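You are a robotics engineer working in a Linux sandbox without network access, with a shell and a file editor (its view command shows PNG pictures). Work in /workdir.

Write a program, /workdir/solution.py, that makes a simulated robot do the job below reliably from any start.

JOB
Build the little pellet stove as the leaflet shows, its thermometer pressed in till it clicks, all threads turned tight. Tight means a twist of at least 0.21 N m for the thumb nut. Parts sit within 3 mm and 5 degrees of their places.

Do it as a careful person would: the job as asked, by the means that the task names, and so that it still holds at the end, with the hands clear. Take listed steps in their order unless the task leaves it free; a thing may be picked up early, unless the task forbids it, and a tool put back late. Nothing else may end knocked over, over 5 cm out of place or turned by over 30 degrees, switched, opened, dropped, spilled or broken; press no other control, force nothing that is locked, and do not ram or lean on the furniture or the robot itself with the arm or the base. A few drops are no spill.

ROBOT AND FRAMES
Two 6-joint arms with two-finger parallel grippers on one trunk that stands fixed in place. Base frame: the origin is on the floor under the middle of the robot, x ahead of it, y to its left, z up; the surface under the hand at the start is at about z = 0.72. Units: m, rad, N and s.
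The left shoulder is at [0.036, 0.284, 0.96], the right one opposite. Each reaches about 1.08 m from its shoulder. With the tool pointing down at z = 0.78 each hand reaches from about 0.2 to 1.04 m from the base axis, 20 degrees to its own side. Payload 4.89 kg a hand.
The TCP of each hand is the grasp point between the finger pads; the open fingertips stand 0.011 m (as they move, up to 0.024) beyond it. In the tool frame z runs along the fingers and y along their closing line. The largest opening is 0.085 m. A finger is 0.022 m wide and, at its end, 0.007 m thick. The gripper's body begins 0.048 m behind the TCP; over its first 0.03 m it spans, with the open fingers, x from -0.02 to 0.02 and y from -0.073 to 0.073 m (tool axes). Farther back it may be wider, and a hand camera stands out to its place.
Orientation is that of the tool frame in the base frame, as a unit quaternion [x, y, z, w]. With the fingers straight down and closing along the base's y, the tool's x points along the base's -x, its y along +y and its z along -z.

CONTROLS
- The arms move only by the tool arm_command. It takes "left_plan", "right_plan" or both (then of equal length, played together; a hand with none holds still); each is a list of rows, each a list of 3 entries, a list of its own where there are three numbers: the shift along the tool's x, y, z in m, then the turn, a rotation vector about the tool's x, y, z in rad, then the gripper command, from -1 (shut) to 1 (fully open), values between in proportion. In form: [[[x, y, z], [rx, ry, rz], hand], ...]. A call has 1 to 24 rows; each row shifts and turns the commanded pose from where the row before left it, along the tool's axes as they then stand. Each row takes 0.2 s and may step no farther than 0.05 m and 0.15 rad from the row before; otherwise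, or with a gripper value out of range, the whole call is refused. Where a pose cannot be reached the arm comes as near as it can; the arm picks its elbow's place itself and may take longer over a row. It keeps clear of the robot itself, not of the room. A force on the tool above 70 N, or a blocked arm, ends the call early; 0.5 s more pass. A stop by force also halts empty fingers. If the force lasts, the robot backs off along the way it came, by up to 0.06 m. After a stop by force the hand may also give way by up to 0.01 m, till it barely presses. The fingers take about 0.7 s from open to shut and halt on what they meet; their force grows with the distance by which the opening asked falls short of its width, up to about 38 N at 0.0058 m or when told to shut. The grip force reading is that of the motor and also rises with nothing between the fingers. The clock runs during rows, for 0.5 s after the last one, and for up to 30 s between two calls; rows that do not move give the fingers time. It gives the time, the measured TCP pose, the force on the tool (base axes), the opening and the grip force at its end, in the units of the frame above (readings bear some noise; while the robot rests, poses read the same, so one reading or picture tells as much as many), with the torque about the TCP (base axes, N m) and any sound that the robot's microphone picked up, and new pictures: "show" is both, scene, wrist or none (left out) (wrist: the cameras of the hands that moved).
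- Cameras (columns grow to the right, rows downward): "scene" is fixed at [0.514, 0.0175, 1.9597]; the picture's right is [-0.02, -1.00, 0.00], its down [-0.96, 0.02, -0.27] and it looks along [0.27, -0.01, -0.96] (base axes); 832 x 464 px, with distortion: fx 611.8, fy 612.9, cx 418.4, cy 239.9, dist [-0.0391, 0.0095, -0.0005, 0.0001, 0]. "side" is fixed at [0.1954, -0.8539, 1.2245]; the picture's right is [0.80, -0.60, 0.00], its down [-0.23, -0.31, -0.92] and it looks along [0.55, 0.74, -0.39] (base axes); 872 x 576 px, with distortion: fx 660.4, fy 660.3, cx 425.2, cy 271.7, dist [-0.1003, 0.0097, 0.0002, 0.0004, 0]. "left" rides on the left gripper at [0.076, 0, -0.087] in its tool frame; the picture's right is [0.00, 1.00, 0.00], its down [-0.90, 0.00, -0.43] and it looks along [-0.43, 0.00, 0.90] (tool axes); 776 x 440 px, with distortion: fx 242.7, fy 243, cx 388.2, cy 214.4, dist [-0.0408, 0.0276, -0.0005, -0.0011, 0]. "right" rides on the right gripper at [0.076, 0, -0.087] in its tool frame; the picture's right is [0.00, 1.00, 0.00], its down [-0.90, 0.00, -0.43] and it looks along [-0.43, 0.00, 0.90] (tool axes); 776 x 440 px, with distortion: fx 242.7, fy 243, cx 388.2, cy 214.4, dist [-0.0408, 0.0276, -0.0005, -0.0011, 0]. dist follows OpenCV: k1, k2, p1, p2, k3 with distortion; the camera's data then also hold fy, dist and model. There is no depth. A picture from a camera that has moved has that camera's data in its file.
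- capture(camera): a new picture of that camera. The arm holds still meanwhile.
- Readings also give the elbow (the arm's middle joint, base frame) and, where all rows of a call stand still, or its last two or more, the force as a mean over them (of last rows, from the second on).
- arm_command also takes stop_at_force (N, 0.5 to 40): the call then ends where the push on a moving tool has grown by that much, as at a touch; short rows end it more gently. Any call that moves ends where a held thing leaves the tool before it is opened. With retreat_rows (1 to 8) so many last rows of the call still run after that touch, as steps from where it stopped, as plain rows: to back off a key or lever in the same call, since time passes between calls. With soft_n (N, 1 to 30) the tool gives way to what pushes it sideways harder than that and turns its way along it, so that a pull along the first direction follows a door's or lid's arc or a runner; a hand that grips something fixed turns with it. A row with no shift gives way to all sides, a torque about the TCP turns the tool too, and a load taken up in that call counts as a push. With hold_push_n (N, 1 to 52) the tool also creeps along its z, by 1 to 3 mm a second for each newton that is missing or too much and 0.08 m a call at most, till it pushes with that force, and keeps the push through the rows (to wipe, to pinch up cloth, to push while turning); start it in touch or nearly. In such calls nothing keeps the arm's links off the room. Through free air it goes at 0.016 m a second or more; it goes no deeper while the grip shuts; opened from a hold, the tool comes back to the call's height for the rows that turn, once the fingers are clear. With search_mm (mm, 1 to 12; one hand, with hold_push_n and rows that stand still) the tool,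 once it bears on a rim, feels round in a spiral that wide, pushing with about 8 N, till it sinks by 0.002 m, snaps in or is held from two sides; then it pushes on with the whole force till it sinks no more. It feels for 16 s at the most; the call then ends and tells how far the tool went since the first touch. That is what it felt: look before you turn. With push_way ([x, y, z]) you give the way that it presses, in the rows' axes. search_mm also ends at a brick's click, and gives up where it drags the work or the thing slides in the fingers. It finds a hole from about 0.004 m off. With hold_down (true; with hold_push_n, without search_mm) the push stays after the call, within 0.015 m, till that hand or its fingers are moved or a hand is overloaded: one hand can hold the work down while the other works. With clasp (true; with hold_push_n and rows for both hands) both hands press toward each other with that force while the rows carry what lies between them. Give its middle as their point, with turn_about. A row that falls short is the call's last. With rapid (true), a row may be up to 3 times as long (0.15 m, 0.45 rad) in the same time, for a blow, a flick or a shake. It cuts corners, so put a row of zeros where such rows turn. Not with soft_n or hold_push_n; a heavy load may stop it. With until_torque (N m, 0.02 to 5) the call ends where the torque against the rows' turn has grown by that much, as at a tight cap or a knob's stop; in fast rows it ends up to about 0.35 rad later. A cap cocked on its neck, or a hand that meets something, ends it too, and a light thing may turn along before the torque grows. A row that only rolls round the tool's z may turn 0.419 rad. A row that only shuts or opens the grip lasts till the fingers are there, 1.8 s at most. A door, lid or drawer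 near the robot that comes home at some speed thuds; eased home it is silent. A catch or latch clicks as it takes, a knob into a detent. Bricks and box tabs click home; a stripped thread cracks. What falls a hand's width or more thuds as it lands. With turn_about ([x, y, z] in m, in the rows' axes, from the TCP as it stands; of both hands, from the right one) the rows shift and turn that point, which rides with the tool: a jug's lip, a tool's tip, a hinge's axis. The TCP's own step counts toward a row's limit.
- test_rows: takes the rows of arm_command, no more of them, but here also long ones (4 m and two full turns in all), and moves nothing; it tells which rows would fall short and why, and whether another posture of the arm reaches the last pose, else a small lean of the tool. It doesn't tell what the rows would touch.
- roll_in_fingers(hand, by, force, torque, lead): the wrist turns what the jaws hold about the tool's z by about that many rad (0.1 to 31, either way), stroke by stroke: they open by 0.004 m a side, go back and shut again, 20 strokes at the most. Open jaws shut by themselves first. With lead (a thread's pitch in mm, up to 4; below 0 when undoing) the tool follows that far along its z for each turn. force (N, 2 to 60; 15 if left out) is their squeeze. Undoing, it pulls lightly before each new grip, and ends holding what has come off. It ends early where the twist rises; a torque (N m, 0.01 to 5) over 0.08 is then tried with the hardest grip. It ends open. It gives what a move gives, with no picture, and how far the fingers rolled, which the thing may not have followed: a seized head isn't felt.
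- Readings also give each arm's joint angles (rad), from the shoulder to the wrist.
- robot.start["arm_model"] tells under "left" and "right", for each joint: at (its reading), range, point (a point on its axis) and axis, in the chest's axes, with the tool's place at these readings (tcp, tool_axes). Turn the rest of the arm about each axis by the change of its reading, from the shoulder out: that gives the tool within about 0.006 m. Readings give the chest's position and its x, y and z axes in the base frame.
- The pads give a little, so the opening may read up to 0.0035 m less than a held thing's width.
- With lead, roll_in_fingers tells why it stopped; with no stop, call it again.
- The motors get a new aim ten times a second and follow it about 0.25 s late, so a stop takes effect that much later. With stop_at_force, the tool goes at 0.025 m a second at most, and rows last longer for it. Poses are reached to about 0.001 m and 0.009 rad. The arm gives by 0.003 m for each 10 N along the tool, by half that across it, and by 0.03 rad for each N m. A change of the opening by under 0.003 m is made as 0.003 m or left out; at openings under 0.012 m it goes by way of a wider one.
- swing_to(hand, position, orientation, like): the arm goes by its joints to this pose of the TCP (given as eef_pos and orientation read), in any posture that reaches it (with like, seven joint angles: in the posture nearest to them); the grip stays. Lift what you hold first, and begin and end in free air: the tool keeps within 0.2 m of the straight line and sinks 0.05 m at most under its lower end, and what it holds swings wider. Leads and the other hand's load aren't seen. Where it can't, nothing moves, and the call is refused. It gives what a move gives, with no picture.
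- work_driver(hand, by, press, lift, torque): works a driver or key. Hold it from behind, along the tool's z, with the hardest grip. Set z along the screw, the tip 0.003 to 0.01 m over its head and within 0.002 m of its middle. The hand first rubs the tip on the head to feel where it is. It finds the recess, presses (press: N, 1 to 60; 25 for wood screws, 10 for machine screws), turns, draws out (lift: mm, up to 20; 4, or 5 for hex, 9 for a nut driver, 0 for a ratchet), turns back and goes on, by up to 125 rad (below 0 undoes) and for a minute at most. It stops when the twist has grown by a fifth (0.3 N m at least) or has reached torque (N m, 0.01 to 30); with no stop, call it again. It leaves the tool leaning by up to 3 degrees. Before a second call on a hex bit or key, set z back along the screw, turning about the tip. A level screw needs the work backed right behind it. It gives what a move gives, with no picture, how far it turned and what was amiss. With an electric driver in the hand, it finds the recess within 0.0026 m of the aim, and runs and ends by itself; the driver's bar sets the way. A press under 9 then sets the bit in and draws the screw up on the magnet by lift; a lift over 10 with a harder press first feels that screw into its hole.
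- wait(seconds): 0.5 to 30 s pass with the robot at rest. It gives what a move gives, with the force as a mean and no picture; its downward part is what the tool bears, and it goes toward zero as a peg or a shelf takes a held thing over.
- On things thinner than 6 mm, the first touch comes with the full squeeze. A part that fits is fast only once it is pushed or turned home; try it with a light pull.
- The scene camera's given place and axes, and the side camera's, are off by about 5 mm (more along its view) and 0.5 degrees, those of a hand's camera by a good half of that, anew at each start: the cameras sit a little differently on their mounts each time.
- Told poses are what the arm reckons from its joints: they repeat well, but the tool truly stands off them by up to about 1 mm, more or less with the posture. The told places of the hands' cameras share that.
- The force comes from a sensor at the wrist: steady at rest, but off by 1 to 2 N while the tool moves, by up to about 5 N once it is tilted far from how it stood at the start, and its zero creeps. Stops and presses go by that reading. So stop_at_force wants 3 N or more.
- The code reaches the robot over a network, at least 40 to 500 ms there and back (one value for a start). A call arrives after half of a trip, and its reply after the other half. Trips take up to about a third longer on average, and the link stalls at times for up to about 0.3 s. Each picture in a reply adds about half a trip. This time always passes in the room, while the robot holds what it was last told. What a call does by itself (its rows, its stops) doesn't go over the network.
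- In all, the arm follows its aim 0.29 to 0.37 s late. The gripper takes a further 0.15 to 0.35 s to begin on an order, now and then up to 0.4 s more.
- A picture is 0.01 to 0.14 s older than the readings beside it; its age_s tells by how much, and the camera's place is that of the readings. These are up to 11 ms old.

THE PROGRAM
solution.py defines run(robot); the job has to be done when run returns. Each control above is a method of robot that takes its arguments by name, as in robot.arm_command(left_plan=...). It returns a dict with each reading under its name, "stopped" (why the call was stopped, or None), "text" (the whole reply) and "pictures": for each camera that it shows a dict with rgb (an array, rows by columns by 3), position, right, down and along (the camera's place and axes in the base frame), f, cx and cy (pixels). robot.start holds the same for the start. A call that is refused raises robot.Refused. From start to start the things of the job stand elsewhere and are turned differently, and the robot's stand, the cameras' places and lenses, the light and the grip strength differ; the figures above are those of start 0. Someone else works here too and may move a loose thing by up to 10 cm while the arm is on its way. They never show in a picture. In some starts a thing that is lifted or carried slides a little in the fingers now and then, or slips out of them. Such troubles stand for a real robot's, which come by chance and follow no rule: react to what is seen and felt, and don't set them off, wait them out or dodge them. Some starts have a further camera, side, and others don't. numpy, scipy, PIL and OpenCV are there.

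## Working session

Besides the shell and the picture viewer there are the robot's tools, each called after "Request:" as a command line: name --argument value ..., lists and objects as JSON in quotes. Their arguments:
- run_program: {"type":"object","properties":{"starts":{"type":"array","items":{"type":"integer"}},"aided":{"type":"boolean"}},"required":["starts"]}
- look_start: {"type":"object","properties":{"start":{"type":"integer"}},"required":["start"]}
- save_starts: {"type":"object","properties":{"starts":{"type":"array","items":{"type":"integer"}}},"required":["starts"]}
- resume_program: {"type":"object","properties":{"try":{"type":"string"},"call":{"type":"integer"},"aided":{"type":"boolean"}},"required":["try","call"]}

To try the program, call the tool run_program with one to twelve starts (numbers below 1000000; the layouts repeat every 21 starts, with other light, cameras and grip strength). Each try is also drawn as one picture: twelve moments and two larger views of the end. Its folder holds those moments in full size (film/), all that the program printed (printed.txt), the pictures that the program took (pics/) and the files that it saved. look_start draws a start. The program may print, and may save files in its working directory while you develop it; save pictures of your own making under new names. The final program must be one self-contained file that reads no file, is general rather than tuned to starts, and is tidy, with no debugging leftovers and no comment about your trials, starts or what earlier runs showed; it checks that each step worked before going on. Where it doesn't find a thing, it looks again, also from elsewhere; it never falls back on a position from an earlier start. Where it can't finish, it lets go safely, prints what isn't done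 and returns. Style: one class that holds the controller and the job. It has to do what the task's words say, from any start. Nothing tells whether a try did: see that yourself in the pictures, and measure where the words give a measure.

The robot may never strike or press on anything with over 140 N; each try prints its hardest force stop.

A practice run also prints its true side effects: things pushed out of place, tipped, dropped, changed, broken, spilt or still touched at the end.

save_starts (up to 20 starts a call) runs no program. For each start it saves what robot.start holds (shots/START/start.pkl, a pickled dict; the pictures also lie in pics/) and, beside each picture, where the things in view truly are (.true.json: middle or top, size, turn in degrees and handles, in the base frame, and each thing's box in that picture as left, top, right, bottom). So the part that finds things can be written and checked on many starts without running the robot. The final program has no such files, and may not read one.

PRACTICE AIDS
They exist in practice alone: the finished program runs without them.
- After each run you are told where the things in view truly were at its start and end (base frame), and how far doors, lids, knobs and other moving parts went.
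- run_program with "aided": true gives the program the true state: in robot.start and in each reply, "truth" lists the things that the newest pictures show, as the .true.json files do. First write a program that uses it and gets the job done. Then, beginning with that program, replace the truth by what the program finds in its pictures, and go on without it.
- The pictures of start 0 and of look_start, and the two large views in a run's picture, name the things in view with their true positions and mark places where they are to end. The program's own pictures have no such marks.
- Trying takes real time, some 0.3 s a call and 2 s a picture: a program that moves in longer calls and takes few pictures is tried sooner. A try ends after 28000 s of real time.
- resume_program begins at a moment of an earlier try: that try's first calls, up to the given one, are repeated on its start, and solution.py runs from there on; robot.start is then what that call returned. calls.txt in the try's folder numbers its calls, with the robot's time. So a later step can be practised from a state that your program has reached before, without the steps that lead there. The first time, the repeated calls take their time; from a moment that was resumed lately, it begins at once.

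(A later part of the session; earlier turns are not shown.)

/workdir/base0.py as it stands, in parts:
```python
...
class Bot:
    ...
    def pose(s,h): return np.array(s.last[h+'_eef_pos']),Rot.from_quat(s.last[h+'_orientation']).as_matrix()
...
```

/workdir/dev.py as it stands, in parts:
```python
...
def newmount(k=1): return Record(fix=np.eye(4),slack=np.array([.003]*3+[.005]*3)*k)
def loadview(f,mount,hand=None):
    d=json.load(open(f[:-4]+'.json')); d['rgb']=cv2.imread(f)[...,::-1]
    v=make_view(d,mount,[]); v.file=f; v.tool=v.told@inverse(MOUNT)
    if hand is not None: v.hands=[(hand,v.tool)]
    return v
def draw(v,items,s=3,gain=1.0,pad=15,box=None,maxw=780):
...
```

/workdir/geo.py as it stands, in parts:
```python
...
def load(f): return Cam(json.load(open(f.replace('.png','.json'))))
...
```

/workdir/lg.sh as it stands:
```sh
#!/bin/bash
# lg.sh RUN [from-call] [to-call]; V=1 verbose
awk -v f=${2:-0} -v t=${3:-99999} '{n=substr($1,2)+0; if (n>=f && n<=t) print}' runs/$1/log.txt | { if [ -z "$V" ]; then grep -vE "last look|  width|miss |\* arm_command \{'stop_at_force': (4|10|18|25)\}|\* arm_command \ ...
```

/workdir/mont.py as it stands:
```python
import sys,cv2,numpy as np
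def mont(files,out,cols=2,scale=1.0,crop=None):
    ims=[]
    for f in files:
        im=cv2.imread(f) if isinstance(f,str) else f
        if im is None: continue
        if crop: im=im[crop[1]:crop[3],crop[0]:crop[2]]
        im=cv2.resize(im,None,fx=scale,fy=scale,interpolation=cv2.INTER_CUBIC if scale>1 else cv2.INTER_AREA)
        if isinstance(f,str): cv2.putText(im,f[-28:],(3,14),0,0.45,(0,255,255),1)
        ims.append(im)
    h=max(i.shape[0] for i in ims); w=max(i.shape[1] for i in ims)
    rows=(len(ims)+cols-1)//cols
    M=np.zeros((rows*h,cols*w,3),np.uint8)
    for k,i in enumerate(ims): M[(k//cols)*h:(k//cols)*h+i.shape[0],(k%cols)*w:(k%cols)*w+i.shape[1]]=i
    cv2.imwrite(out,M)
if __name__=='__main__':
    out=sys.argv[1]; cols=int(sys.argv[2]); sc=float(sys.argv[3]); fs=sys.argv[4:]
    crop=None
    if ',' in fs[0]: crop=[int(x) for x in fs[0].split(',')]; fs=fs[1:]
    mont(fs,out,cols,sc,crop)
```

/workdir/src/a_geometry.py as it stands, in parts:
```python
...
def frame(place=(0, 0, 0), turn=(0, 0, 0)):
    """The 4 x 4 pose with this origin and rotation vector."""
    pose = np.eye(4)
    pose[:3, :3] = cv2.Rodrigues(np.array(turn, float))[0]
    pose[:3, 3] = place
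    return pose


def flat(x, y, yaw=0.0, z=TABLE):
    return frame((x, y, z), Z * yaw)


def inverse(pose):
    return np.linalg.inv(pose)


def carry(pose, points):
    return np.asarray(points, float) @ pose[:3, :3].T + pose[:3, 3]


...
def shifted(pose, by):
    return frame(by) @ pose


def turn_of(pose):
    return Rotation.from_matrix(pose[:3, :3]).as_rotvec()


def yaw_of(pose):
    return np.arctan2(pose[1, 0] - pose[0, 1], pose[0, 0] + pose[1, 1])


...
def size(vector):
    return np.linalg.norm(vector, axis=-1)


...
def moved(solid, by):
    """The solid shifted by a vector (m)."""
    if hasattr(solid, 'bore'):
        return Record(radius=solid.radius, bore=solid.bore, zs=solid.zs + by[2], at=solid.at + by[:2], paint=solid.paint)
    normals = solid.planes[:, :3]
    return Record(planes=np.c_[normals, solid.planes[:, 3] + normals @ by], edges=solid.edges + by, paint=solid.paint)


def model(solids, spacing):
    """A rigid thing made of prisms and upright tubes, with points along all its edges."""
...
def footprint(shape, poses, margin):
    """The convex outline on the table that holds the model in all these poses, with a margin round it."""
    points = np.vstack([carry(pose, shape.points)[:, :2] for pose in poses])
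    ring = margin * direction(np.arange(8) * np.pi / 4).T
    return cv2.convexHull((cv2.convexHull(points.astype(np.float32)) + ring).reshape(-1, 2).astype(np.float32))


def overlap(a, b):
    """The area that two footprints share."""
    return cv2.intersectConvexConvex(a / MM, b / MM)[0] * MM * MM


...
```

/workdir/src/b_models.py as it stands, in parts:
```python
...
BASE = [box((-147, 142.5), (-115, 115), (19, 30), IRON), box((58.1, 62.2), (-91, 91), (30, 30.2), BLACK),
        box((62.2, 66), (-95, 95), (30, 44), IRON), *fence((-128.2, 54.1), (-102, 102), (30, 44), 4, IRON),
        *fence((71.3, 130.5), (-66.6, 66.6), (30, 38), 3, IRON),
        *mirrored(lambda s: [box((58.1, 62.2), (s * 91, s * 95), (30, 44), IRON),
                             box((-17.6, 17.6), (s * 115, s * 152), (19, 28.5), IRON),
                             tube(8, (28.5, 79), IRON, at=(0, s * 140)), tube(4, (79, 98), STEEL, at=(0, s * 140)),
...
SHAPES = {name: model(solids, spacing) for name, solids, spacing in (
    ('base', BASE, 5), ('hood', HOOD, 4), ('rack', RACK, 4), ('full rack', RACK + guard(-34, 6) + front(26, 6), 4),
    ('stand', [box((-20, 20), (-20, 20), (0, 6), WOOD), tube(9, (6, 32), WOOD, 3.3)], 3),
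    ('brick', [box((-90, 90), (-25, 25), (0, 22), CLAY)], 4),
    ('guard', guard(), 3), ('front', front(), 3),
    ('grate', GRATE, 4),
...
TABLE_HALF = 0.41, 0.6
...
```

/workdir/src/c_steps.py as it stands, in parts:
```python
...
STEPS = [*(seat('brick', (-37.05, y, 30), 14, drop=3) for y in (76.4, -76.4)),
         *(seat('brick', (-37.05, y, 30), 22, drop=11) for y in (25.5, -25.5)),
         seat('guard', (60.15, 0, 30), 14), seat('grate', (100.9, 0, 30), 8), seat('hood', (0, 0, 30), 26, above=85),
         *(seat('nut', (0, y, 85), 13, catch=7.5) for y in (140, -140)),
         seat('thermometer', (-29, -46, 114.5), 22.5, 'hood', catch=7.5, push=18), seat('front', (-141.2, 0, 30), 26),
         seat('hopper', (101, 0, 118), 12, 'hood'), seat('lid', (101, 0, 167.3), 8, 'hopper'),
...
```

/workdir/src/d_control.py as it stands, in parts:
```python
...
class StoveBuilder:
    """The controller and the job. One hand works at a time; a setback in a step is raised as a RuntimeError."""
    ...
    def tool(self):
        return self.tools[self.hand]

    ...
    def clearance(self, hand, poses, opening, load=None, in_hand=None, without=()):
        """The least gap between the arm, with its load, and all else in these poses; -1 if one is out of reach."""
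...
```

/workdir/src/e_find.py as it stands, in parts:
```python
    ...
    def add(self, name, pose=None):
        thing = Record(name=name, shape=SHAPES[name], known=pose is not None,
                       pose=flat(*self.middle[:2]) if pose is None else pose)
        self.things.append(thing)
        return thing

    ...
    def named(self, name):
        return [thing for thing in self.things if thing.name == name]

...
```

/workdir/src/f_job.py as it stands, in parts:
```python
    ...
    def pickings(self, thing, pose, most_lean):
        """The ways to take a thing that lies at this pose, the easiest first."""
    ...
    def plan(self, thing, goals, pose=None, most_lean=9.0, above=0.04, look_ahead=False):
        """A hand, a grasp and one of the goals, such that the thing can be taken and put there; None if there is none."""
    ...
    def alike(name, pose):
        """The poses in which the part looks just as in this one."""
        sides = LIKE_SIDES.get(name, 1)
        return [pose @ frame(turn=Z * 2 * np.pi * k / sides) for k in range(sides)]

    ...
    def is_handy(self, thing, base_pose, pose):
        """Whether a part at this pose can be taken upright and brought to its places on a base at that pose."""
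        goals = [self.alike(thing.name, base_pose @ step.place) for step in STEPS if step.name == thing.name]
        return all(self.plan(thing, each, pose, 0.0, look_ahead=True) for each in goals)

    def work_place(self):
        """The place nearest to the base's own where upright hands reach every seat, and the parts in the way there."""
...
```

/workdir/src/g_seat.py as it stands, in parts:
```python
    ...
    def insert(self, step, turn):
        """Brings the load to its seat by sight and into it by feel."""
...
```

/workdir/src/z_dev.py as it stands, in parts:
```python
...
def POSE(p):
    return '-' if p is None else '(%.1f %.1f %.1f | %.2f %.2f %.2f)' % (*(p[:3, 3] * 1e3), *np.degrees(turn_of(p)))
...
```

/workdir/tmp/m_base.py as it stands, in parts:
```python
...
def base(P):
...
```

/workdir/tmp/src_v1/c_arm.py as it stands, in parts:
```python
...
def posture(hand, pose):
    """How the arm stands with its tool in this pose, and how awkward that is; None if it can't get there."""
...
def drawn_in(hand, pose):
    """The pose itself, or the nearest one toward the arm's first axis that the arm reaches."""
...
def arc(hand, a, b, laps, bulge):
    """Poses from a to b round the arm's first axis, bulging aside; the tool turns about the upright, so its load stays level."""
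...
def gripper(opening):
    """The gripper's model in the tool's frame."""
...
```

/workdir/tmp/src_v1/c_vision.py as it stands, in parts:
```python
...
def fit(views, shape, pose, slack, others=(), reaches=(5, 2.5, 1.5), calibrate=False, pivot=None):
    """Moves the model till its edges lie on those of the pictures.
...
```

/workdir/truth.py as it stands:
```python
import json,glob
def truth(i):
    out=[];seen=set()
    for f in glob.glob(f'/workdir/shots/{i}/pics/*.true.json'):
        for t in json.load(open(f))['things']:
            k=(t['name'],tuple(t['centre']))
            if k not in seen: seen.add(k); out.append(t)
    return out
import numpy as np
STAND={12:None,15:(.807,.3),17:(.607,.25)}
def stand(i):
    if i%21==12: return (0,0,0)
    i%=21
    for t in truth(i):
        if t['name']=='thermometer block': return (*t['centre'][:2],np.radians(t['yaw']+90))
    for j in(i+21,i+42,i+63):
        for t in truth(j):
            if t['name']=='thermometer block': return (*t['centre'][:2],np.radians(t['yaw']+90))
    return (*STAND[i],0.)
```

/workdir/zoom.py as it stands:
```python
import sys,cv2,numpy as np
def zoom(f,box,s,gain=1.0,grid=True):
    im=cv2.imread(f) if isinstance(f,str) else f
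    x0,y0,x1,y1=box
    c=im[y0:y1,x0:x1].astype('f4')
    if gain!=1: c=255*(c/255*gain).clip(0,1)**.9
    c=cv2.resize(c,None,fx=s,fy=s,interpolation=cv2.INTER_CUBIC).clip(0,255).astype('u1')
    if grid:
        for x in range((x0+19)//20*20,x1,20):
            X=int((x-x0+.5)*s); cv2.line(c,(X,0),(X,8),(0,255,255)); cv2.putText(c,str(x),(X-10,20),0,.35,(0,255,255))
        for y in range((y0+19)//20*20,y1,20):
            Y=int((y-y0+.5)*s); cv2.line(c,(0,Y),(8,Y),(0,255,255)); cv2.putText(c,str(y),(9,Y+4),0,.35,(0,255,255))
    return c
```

View /workdir/tmp/a.png

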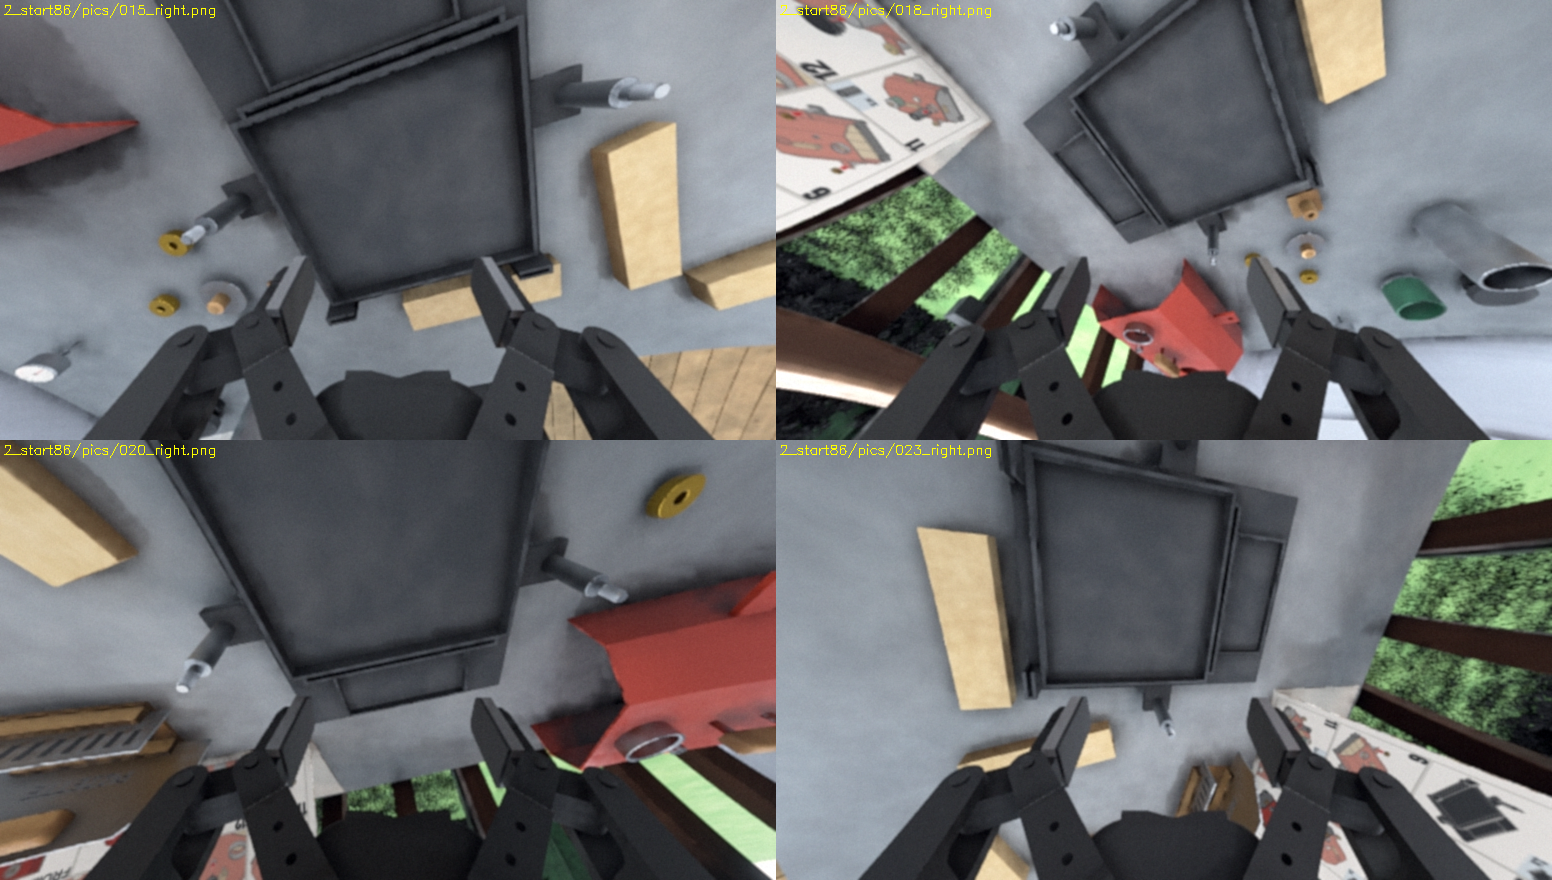

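```bash
cd /workdir; cat > tmp/g5.py <<'E'
from dev import *
R='runs/022_start86/'
for ns in ((15,18,20,23),(37,40,42,45)):
  for sz in (.003,.007):
    m=newmount(); m.slack[2]=sz; vs=[loadview(R+f'pics/{n:03d}_right.png',m,gripper(.085)) for n in ns]
    p=flat(.8342,.0846,np.radians(-.7))
    for k in range(2):
        p,s=fit(vs,SHAPES['base'],p,(.01,.01,0,0,0,.05),(),(14,10,6,3,2,1.5,1.5),calibrate=True)
        print(ns,sz,round(s,2),p[:2,3],np.degrees(yaw_of(p)).round(2),m.fix[:3,3]*1e3,np.degrees(turn_of(m.fix)))
c,d=pickle.load(open(R+'state_65.pkl','rb'))
v=loadview(R+'pics/074_right.png',m); v2=loadview(R+'pics/070_right.png',m)
mont([draw(vs[2],[(SHAPES['base'],p)],box=[0,0,776,440]),draw(v,[(SHAPES['brick'],v.tool@d['in_hand'])],box=[0,0,776,440]),cv2.imread(R+'pics/070_right.png'),cv2.imread(R+'pics/079_right.png')],'tmp/a.png',2)
E
./py tmp/g5.py; V=1 ./lg.sh 022_start86 42 65
```

```text
(15, 18, 20, 23) 0.003 0.39 [0.8342 0.0857] -0.72 [-0.351   0.3814 -0.9037] [-0.0524 -0.0143 -0.0015]
(15, 18, 20, 23) 0.003 0.39 [0.8345 0.0853] -0.68 [-0.4207  0.5714 -1.6877] [-0.0309  0.0064  0.0027]
(15, 18, 20, 23) 0.007 0.39 [0.8346 0.0851] -0.7 [-0.3726  0.6094 -1.9777] [-0.0255 -0.0018 -0.0021]
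(15, 18, 20, 23) 0.007 0.66 [0.8346 0.0813] -0.64 [ -2.09    -2.0133 -11.041 ] [0.0294 0.0395 0.0114]
(37, 40, 42, 45) 0.003 0.67 [0.8346 0.0815] -0.64 [ -2.2541  -1.8787 -10.5552] [0.0399 0.0524 0.0144]
(37, 40, 42, 45) 0.003 0.67 [0.8346 0.0815] -0.64 [ -2.2422  -1.8801 -10.5682] [0.0389 0.0513 0.013 ]
(37, 40, 42, 45) 0.007 0.39 [0.8346 0.0852] -0.75 [-0.3385  0.6774 -1.8496] [-0.0265 -0.0117 -0.0085]
(37, 40, 42, 45) 0.007 0.67 [0.8346 0.0815] -0.63 [ -2.2277  -1.9867 -10.8508] [-0.0042  0.0512  0.0156]
[42] calibrated left 4 0.72 (0.4 1.9 2.1 | -0.13 0.01 -0.01) (835.6 80.8 720.0 | -0.05)
[42] == checkpoint survey t 150.5 real 172
[42] work place 0.25 (717.4 60.1 720.0 | -0.05) ['brick', 'brick']
[42] take brick right lean 0 open 0.08
[45]   find brick 0.90 of [0.9] (691.3 -141.0 720.0 | 10.81) err [0.3 2.  0. ] yaw -79.0
[48]   last look 0.0 (-0.3 -2.8 0.0 | 0.28) tool (-0.4 -0.1 -0.8 | -0.21 -0.25 -0.32)
[48]   backing out None
[49] take brick right lean 0 open 0.08
[51]   find brick 0.01 of [0.01] (689.6 -143.4 720.0 | 10.99) err [ 66.6 -10.4   0. ] yaw -79.0
[51]   find brick 0.42 of [0.42 0.29 0.22] (662.5 -123.0 720.0 | 10.44) err [39.5 10.   0. ] yaw -79.0
[51] take brick right lean 0 open 0.08
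[53]   find brick 0.44 of [0.44] (662.7 -123.1 720.0 | 10.43) err [39.7  9.9  0. ] yaw -79.0
[56]   last look 0.57 (0.6 0.3 0.0 | 0.02) tool (0.4 -0.2 0.2 | 0.09 0.24 -0.12)
[57]   width 0.0505
[57] park brick (651.4 -158.8 720.0 | -19.56)
[60]   hold 0.02 (-0.0 -0.0 -0.0 | -0.00) 0.32 (-0.4 0.2 -4.8 | -0.00 -0.51 -0.00) F [ 0.6  0.8 -3.6]
[62]    * arm_command {'stop_at_force': 4} stopped in row 4 (right hand): force
[65]   find brick 0.43 of [0.43] (650.5 -157.7 720.0 | -19.65) err [ 38.5 -11.7   0. ] yaw -109.0
[65] SETBACK the brick is out of reach
[65] == checkpoint setback t 202.5 real 222
```

View /workdir/tmp/a.png

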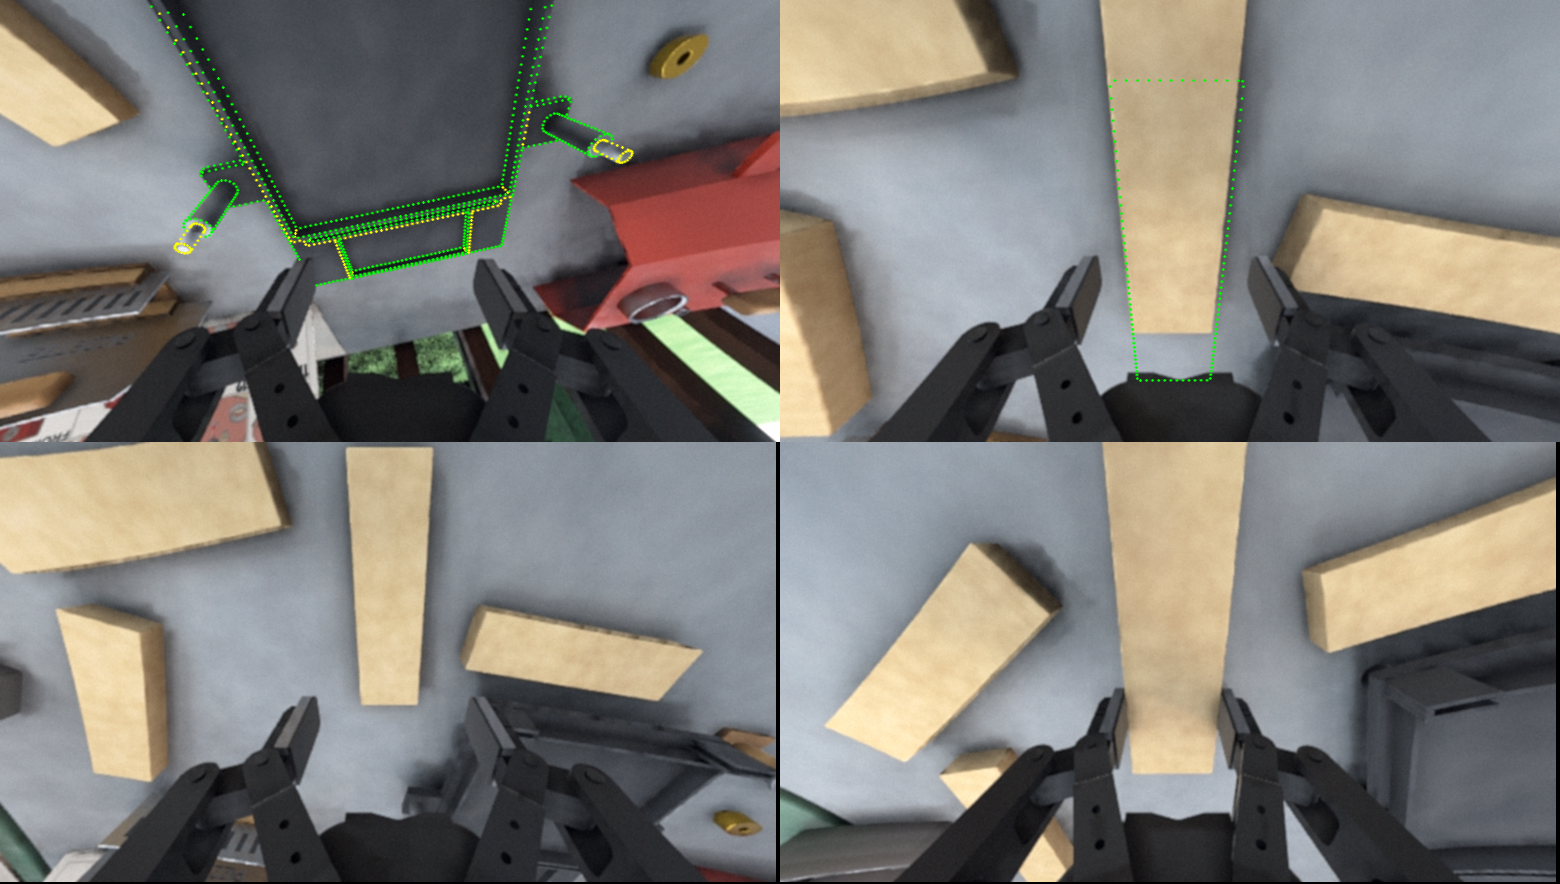

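```bash
cd /workdir; cat >> tmp/off.py <<'E'
def state(run,n):
    b=StoveBuilder(Record(start=pickle.load(open('/workdir/shots/0/start.pkl','rb'))))
    c,d=pickle.load(open(f'/workdir/runs/{run}/state_{n}.pkl','rb')); b.__dict__.update(d)
    for t in b.things: t.shape=SHAPES[t.name]
    b.done=STEPS[:len(b.done)]
    b.base.shape = model(BASE + [moved(s, st.place[:3, 3]) for st in b.done for s in SHAPES[st.name].solids], 5)
    return b
E
cat > tmp/t.py <<'E'
from off import *
b=state('022_start86',66)
for t in b.named('brick'): print(POSE(t.pose),t.known)
t=min(b.named('brick'),key=lambda t:abs(t.pose[1,3]-.029))
for k,(h,g) in enumerate(b.pickings(t,t.pose,9)):
    tool=t.pose@g.pose
    print(h,round(np.degrees(g.lean)),[round(b.clearance(h,[tool@frame(Z*-k) for k in (0,.02,.05,.07)],o,without=[t]),4) for o in (.08,.068,.06)])
    if k>8: break
E
PYTHONPATH=$PYTHONPATH ./py - <<'E'
import sys; sys.path.insert(0,'tmp'); exec(open('tmp/t.py').read())
E
```

```text
(650.5 -157.7 720.0 | 0.00 0.00 -19.65) True
(595.0 -300.6 720.0 | 0.00 0.00 -69.07) True
(762.5 -353.7 720.0 | 0.00 0.00 -9.11) True
(640.1 31.2 720.0 | -0.00 -0.00 -90.10) True
left 0 [np.float64(0.0002), np.float64(0.0036), np.float64(0.0052)]
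right 0 [np.float64(0.0002), np.float64(0.0036), np.float64(0.0052)]
left 0 [np.float64(0.0002), np.float64(0.0036), np.float64(0.0052)]
right 0 [np.float64(0.0002), np.float64(0.0036), np.float64(0.0052)]
left 7 [np.float64(-0.0011), np.float64(0.002), np.float64(0.0052)]
left 7 [np.float64(-0.0011), np.float64(0.002), np.float64(0.0052)]
right 7 [np.float64(-0.0011), np.float64(0.002), np.float64(0.0052)]
right 7 [np.float64(-0.0011), np.float64(0.002), np.float64(0.0052)]
left 7 [np.float64(-0.0011), np.float64(0.002), np.float64(0.0052)]
left 7 [np.float64(-0.0011), np.float64(0.002), np.float64(0.0052)]
```

```bash
cd /workdir; cat > py <<'E'
#!/bin/bash
PYTHONPATH=/workdir:/workdir/tmp:$PYTHONPATH exec python3 "$@"
E
cat > tmp/t.py <<'E'
from off import *
b=state('022_start86',66)
t=min(b.named('brick'),key=lambda t:abs(t.pose[1,3]-.029))
goal,bl=b.work_place(); lane=footprint(b.base.shape,[b.base.pose,goal],.045)
taken = [footprint(o.shape, [o.pose], 0.035) for o in b.things if o is not t and o.known]
spots = carry(b.table, [(x, y, 0) for x in np.arange(-0.36, 0.2, 0.03) for y in np.arange(-0.54, 0.55, 0.03)])
n=0
for spot,turn in product(sorted(spots,key=lambda s:size(s-t.pose[:3,3])),np.radians([0,30,-30,60,-60,90])):
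    pose=flat(*spot[:2],yaw_of(t.pose)+turn); own=footprint(t.shape,[pose],0)
    inside = np.all(abs(carry(inverse(b.table), np.c_[own[:, 0], 0 * own[:, 0, 0]])[:, :2]) < np.add(TABLE_HALF, -0.04))
    if inside and not any(overlap(own,o) for o in (*taken,lane)):
        print(POSE(pose),b.is_handy(t,goal,pose),bool(b.plan(t,b.alike('brick',pose)))); n+=1
        if n>12: break
print(POSE(b.table),[(o.name,POSE(o.pose)) for o in b.things])
E
./py tmp/t.py
```

```text
(803.2 530.8 720.0 | -0.00 -0.00 -90.10) False True
(803.2 530.8 720.0 | -0.00 -0.00 -120.10) False True
(563.4 591.4 720.0 | 0.00 0.00 -0.10) False False
(832.0 80.7 720.0 | 0.00 0.00 -0.15) [('base', '(835.6 80.8 720.0 | 0.00 0.00 -0.05)'), ('hood', '(1028.6 425.0 720.0 | 0.00 0.00 91.13)'), ('rack', '(944.9 -280.0 720.0 | 0.00 0.00 -9.06)'), ('brick', '(650.5 -157.7 720.0 | 0.00 0.00 -19.65)'), ('brick', '(595.0 -300.6 720.0 | 0.00 0.00 -69.07)'), ('brick', '(762.5 -353.7 720.0 | 0.00 0.00 -9.11)'), ('brick', '(640.1 31.2 720.0 | -0.00 -0.00 -90.10)'), ('grate', '(747.1 -504.1 720.0 | 0.00 0.00 -20.95)'), ('hopper', '(610.4 478.7 720.0 | 0.00 0.00 -0.15)'), ('nut', '(808.2 333.0 720.0 | 0.00 0.00 -0.15)'), ('nut', '(735.5 408.0 720.0 | 0.00 0.00 -0.15)'), ('stand', '(705.0 252.2 720.0 | 0.00 0.00 3.00)'), ('lid', '(723.3 332.5 720.0 | 0.00 0.00 -0.15)'), ('thermometer', '(710.6 565.8 720.0 | 0.00 0.00 -0.15)'), ('cowl', '(517.6 495.8 720.0 | 0.00 0.00 -0.15)'), ('chimney', '(563.5 345.6 720.0 | 0.00 0.00 -0.15)'), ('guard', '(913.8 -275.1 726.0 | -0.25 -3.14 -9.06)'), ('front', '(975.1 -284.8 725.5 | -0.29 -3.72 -9.06)')]
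```

View /workdir/runs/022_start86/pics/011_scene.png

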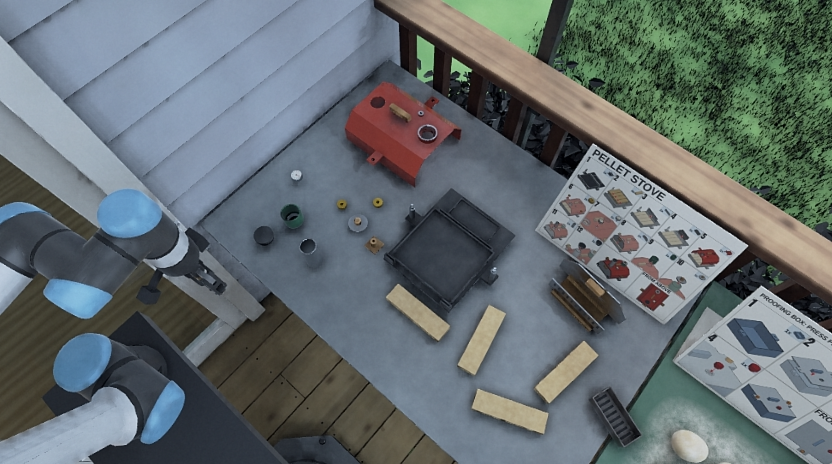

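```bash
cd /workdir; cat > tmp/t.py <<'E'
from off import *
b=state('022_start84',284)
b.width=.028; t=b.load
print(POSE(b.tool),POSE(t.pose),POSE(b.in_hand))
gap = partial(b.clearance, b.hand, opening=.028, load=b.load, in_hand=b.in_hand)
for k,g in enumerate(b.alike('nut',flat(.8274,.4221,np.radians(-45)))[:1]):
    goal=shifted(g,Z*.03)@inverse(b.in_hand); print(POSE(goal),gap([b.tool]),gap([goal]))
    for dz in (0,.02,.05,.1): print(dz,[bool(posture('left',shifted(p,Z*dz))) for p in arc('left',b.tool,goal,0,np.zeros(2))],[round(gap([shifted(p,Z*dz)]),3) for p in arc('left',b.tool,goal,0,np.zeros(2))])
    print([bool(posture('left', drawn_in('left', shifted(pose, Z * (0.95 - pose[2, 3]))))) for pose in arc('left', b.tool, goal, 0, np.zeros(2))])
    print([posture('left',p).roll for p in (b.tool,goal)])
b=state('022_start84',397); print(POSE(b.tool),POSE(b.load.pose),POSE(b.load.spot))
b=state('022_start84',401); print(POSE(b.tool),POSE(b.load.pose),POSE(b.load.spot))
E
./py tmp/t.py; V=1 ./lg.sh 022_start84 386 401;  P=runs/022_start84/pics; ./py mont.py tmp/a.png 2 1 $(ls $P/*.png | tail -4)
```

```text
(816.8 475.5 774.4 | -87.30 150.07 5.22) (818.2 477.8 745.2 | -0.38 -0.01 0.36) (1.0 0.0 29.3 | 86.71 -150.18 -5.68)
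(824.7 421.4 779.2 | -22.52 171.08 1.48) 0.0018417373249312585 0.030000000000000027
0 [True, True, True, True, True, True, True, True, True] [np.float64(0.002), np.float64(0.006), np.float64(0.01), np.float64(0.014), np.float64(0.018), np.float64(0.022), np.float64(0.025), np.float64(0.025), np.float64(0.025)]
0.02 [True, True, True, True, True, True, True, True, True] [np.float64(0.002), np.float64(0.006), np.float64(0.01), np.float64(0.014), np.float64(0.018), np.float64(0.022), np.float64(0.025), np.float64(0.029), np.float64(0.032)]
0.05 [True, True, True, True, True, True, True, True, True] [np.float64(0.002), np.float64(0.006), np.float64(0.01), np.float64(0.014), np.float64(0.018), np.float64(0.022), np.float64(0.025), np.float64(0.029), np.float64(0.032)]
0.1 [True, True, True, True, True, True, True, True, True] [np.float64(0.002), np.float64(0.006), np.float64(0.01), np.float64(0.014), np.float64(0.018), np.float64(0.022), np.float64(0.025), np.float64(0.028), np.float64(0.031)]
[True, True, True, True, True, True, True, True, True]
[np.float64(0.8281652088087331), np.float64(0.0867862180593229)]
(573.3 14.3 900.9 | -0.35 172.32 -0.17) (590.3 15.5 801.2 | -0.11 -0.12 -0.05) (1027.8 -336.4 725.5 | -0.35 -4.92 -8.52)
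(1003.8 -332.8 851.2 | 12.45 172.09 -0.52) (1020.2 -334.6 751.3 | 0.24 0.07 -8.27) (1027.8 -336.4 725.5 | -0.35 -4.92 -8.52)
[386]   parent hood 0.79 (0.4 0.2 0.0 | 0.04)
[386]   seat thermometer 0.8 0.79 [0.7   0.408 2.491] 0.9 err [-0.7  1.2  3.6] yaw -88.0
[386] == checkpoint step 9 thermometer t 1286.8 real 1315
[386] take front right lean 7 open 0.079
[389]   find front 0.60 of [0.6] (1027.8 -336.4 725.5 | -0.35 -4.92 -8.52) err [-0.1  1.4 -0.4] tilt 5 yaw -98.0
[392]   last look 0.47 (-0.2 -0.3 0.0 | 0.00 0.37 0.06) tool (0.2 -0.1 0.4 | 0.22 -0.02 -0.12)
[393]   width 0.0501
[397]   hold 0.69 (-0.0 0.1 -0.0 | -0.02 0.03 0.00) 0.68 (-0.4 0.1 0.4 | -0.02 0.37 0.00) F [ 0.   0.3 -1.3]
[397]   parent base 0.24 (0.3 0.0 0.0 | 0.02)
[397]   find base 0.00 of [0.18] - 
[397]   find base 0.00 of [] - 
[397]   find base 0.12 of [0.09 0.11 0.12 0.1  0.18] (754.4 -24.7 720.0 | -178.52) 
[397] SETBACK the stove does not show where it should be
[397] == checkpoint setback t 1318.2 real 1358
[401]   hold 0.72 (0.2 0.1 0.1 | -0.02 0.02 0.00) 0.70 (0.1 0.1 0.1 | -0.02 0.28 -0.00) F [-0.2  0.6 -1.2]
[401] SETBACK a pose is out of reach
[401] == checkpoint setback t 1347.1 real 1383
[401] SETBACK a pose is out of reach
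[401] == checkpoint setback t 1347.1 real 1383
[401] SETBACK a pose is out of reach
[401] == checkpoint setback t 1347.1 real 1383
[401] SETBACK a pose is out of reach
[401] == checkpoint setback t 1347.1 real 1383
```

View /workdir/tmp/a.png

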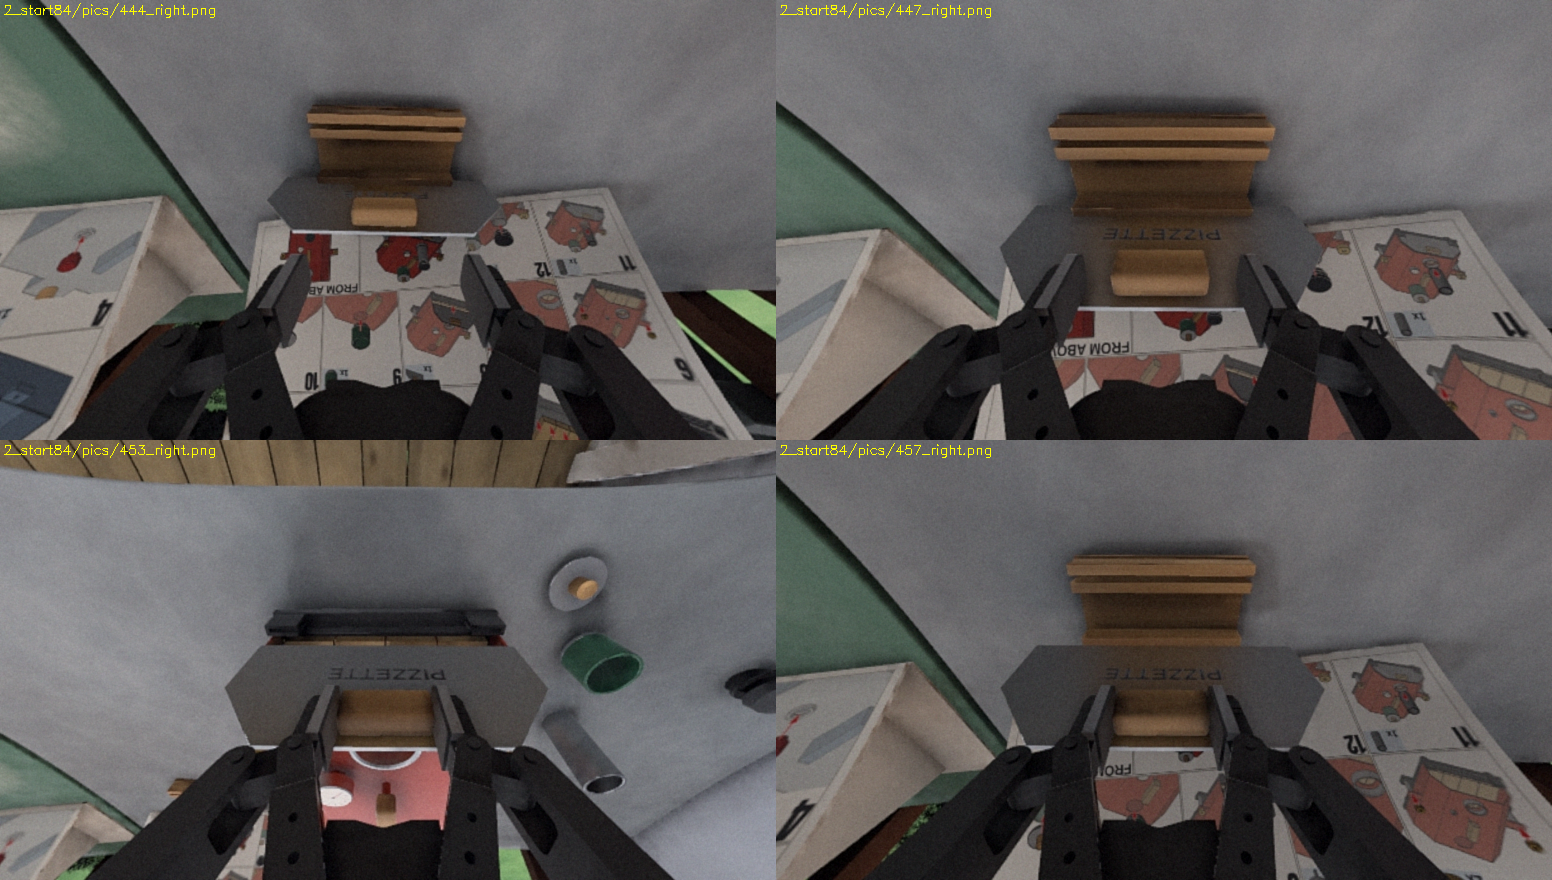

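```bash
cd /workdir; cat >> dev.py <<'E'
def pics(run,lo,hi,cam='[lr]*t'):
    "picture files whose time lies between the calls lo and hi"
    T={int(l.split()[0]):float(l.split()[1]) for l in open(f'/workdir/runs/{run}/calls.txt') if l.split()[0].isdigit()}
    out=[]
    for f in sorted(glob.glob(f'/workdir/runs/{run}/pics/*_{cam}.png')):
        j=json.load(open(f[:-4]+'.json')); t=j.get('time_s',j.get('time'))
        if t is None: raise SystemExit(j)
        if T[lo]-.06<=t<=T[hi]+.06: out.append(f)
    return out
E
cat runs/022_start80/pics/$(ls runs/022_start80/pics | grep json | sed -n 20p); ls runs/022_start80/pics | grep png | sed -n 36,60p | tr '\n' ' '; head -5 runs/022_start80/calls.txt
```

```text
{"position": [0.6206, 0.1568, 0.8727], "right": [-0.0057, 1.0, 0.0022], "down": [0.9021, 0.0041, 0.4315], "along": [0.4314, 0.0044, -0.9021], "f": 242.7, "cx": 388.2, "cy": 214.4, "fy": 243.0, "dist": [-0.0408, 0.0276, -0.0005, -0.0011, 0], "model": "radial", "age_s": 0.029}113_right.png 116_right.png 121_right.png 125_right.png 127_right.png 130_right.png 132_right.png 135_right.png 141_right.png 144_right.png 150_right.png 153_right.png 155_right.png 159_right.png 163_right.png 166_right.png 170_right.png 173_right.png 178_left.png 181_left.png 187_left.png 189_left.png 195_left.png 199_left.png 206_left.png 1 3.0 s arm_command
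2 5.8 s arm_command
3 6.0 s capture
4 12.7 s arm_command
5 17.2 s arm_command
```

```bash
cd /workdir; cat > tmp/t.py <<'E'
from dev import *
R='runs/022_start80/'
c,d=pickle.load(open(R+'state_122.pkl','rb')); m=d['mounts']['right']
V={n:loadview(R+f'pics/{n:03d}_right.png',m,gripper(.003)) for n in (130,132,135,141,144,150)}
mont([cv2.imread(V[n].file) for n in V],'tmp/a.png',2)
E
./py tmp/t.py
```

```text
(no output)
```

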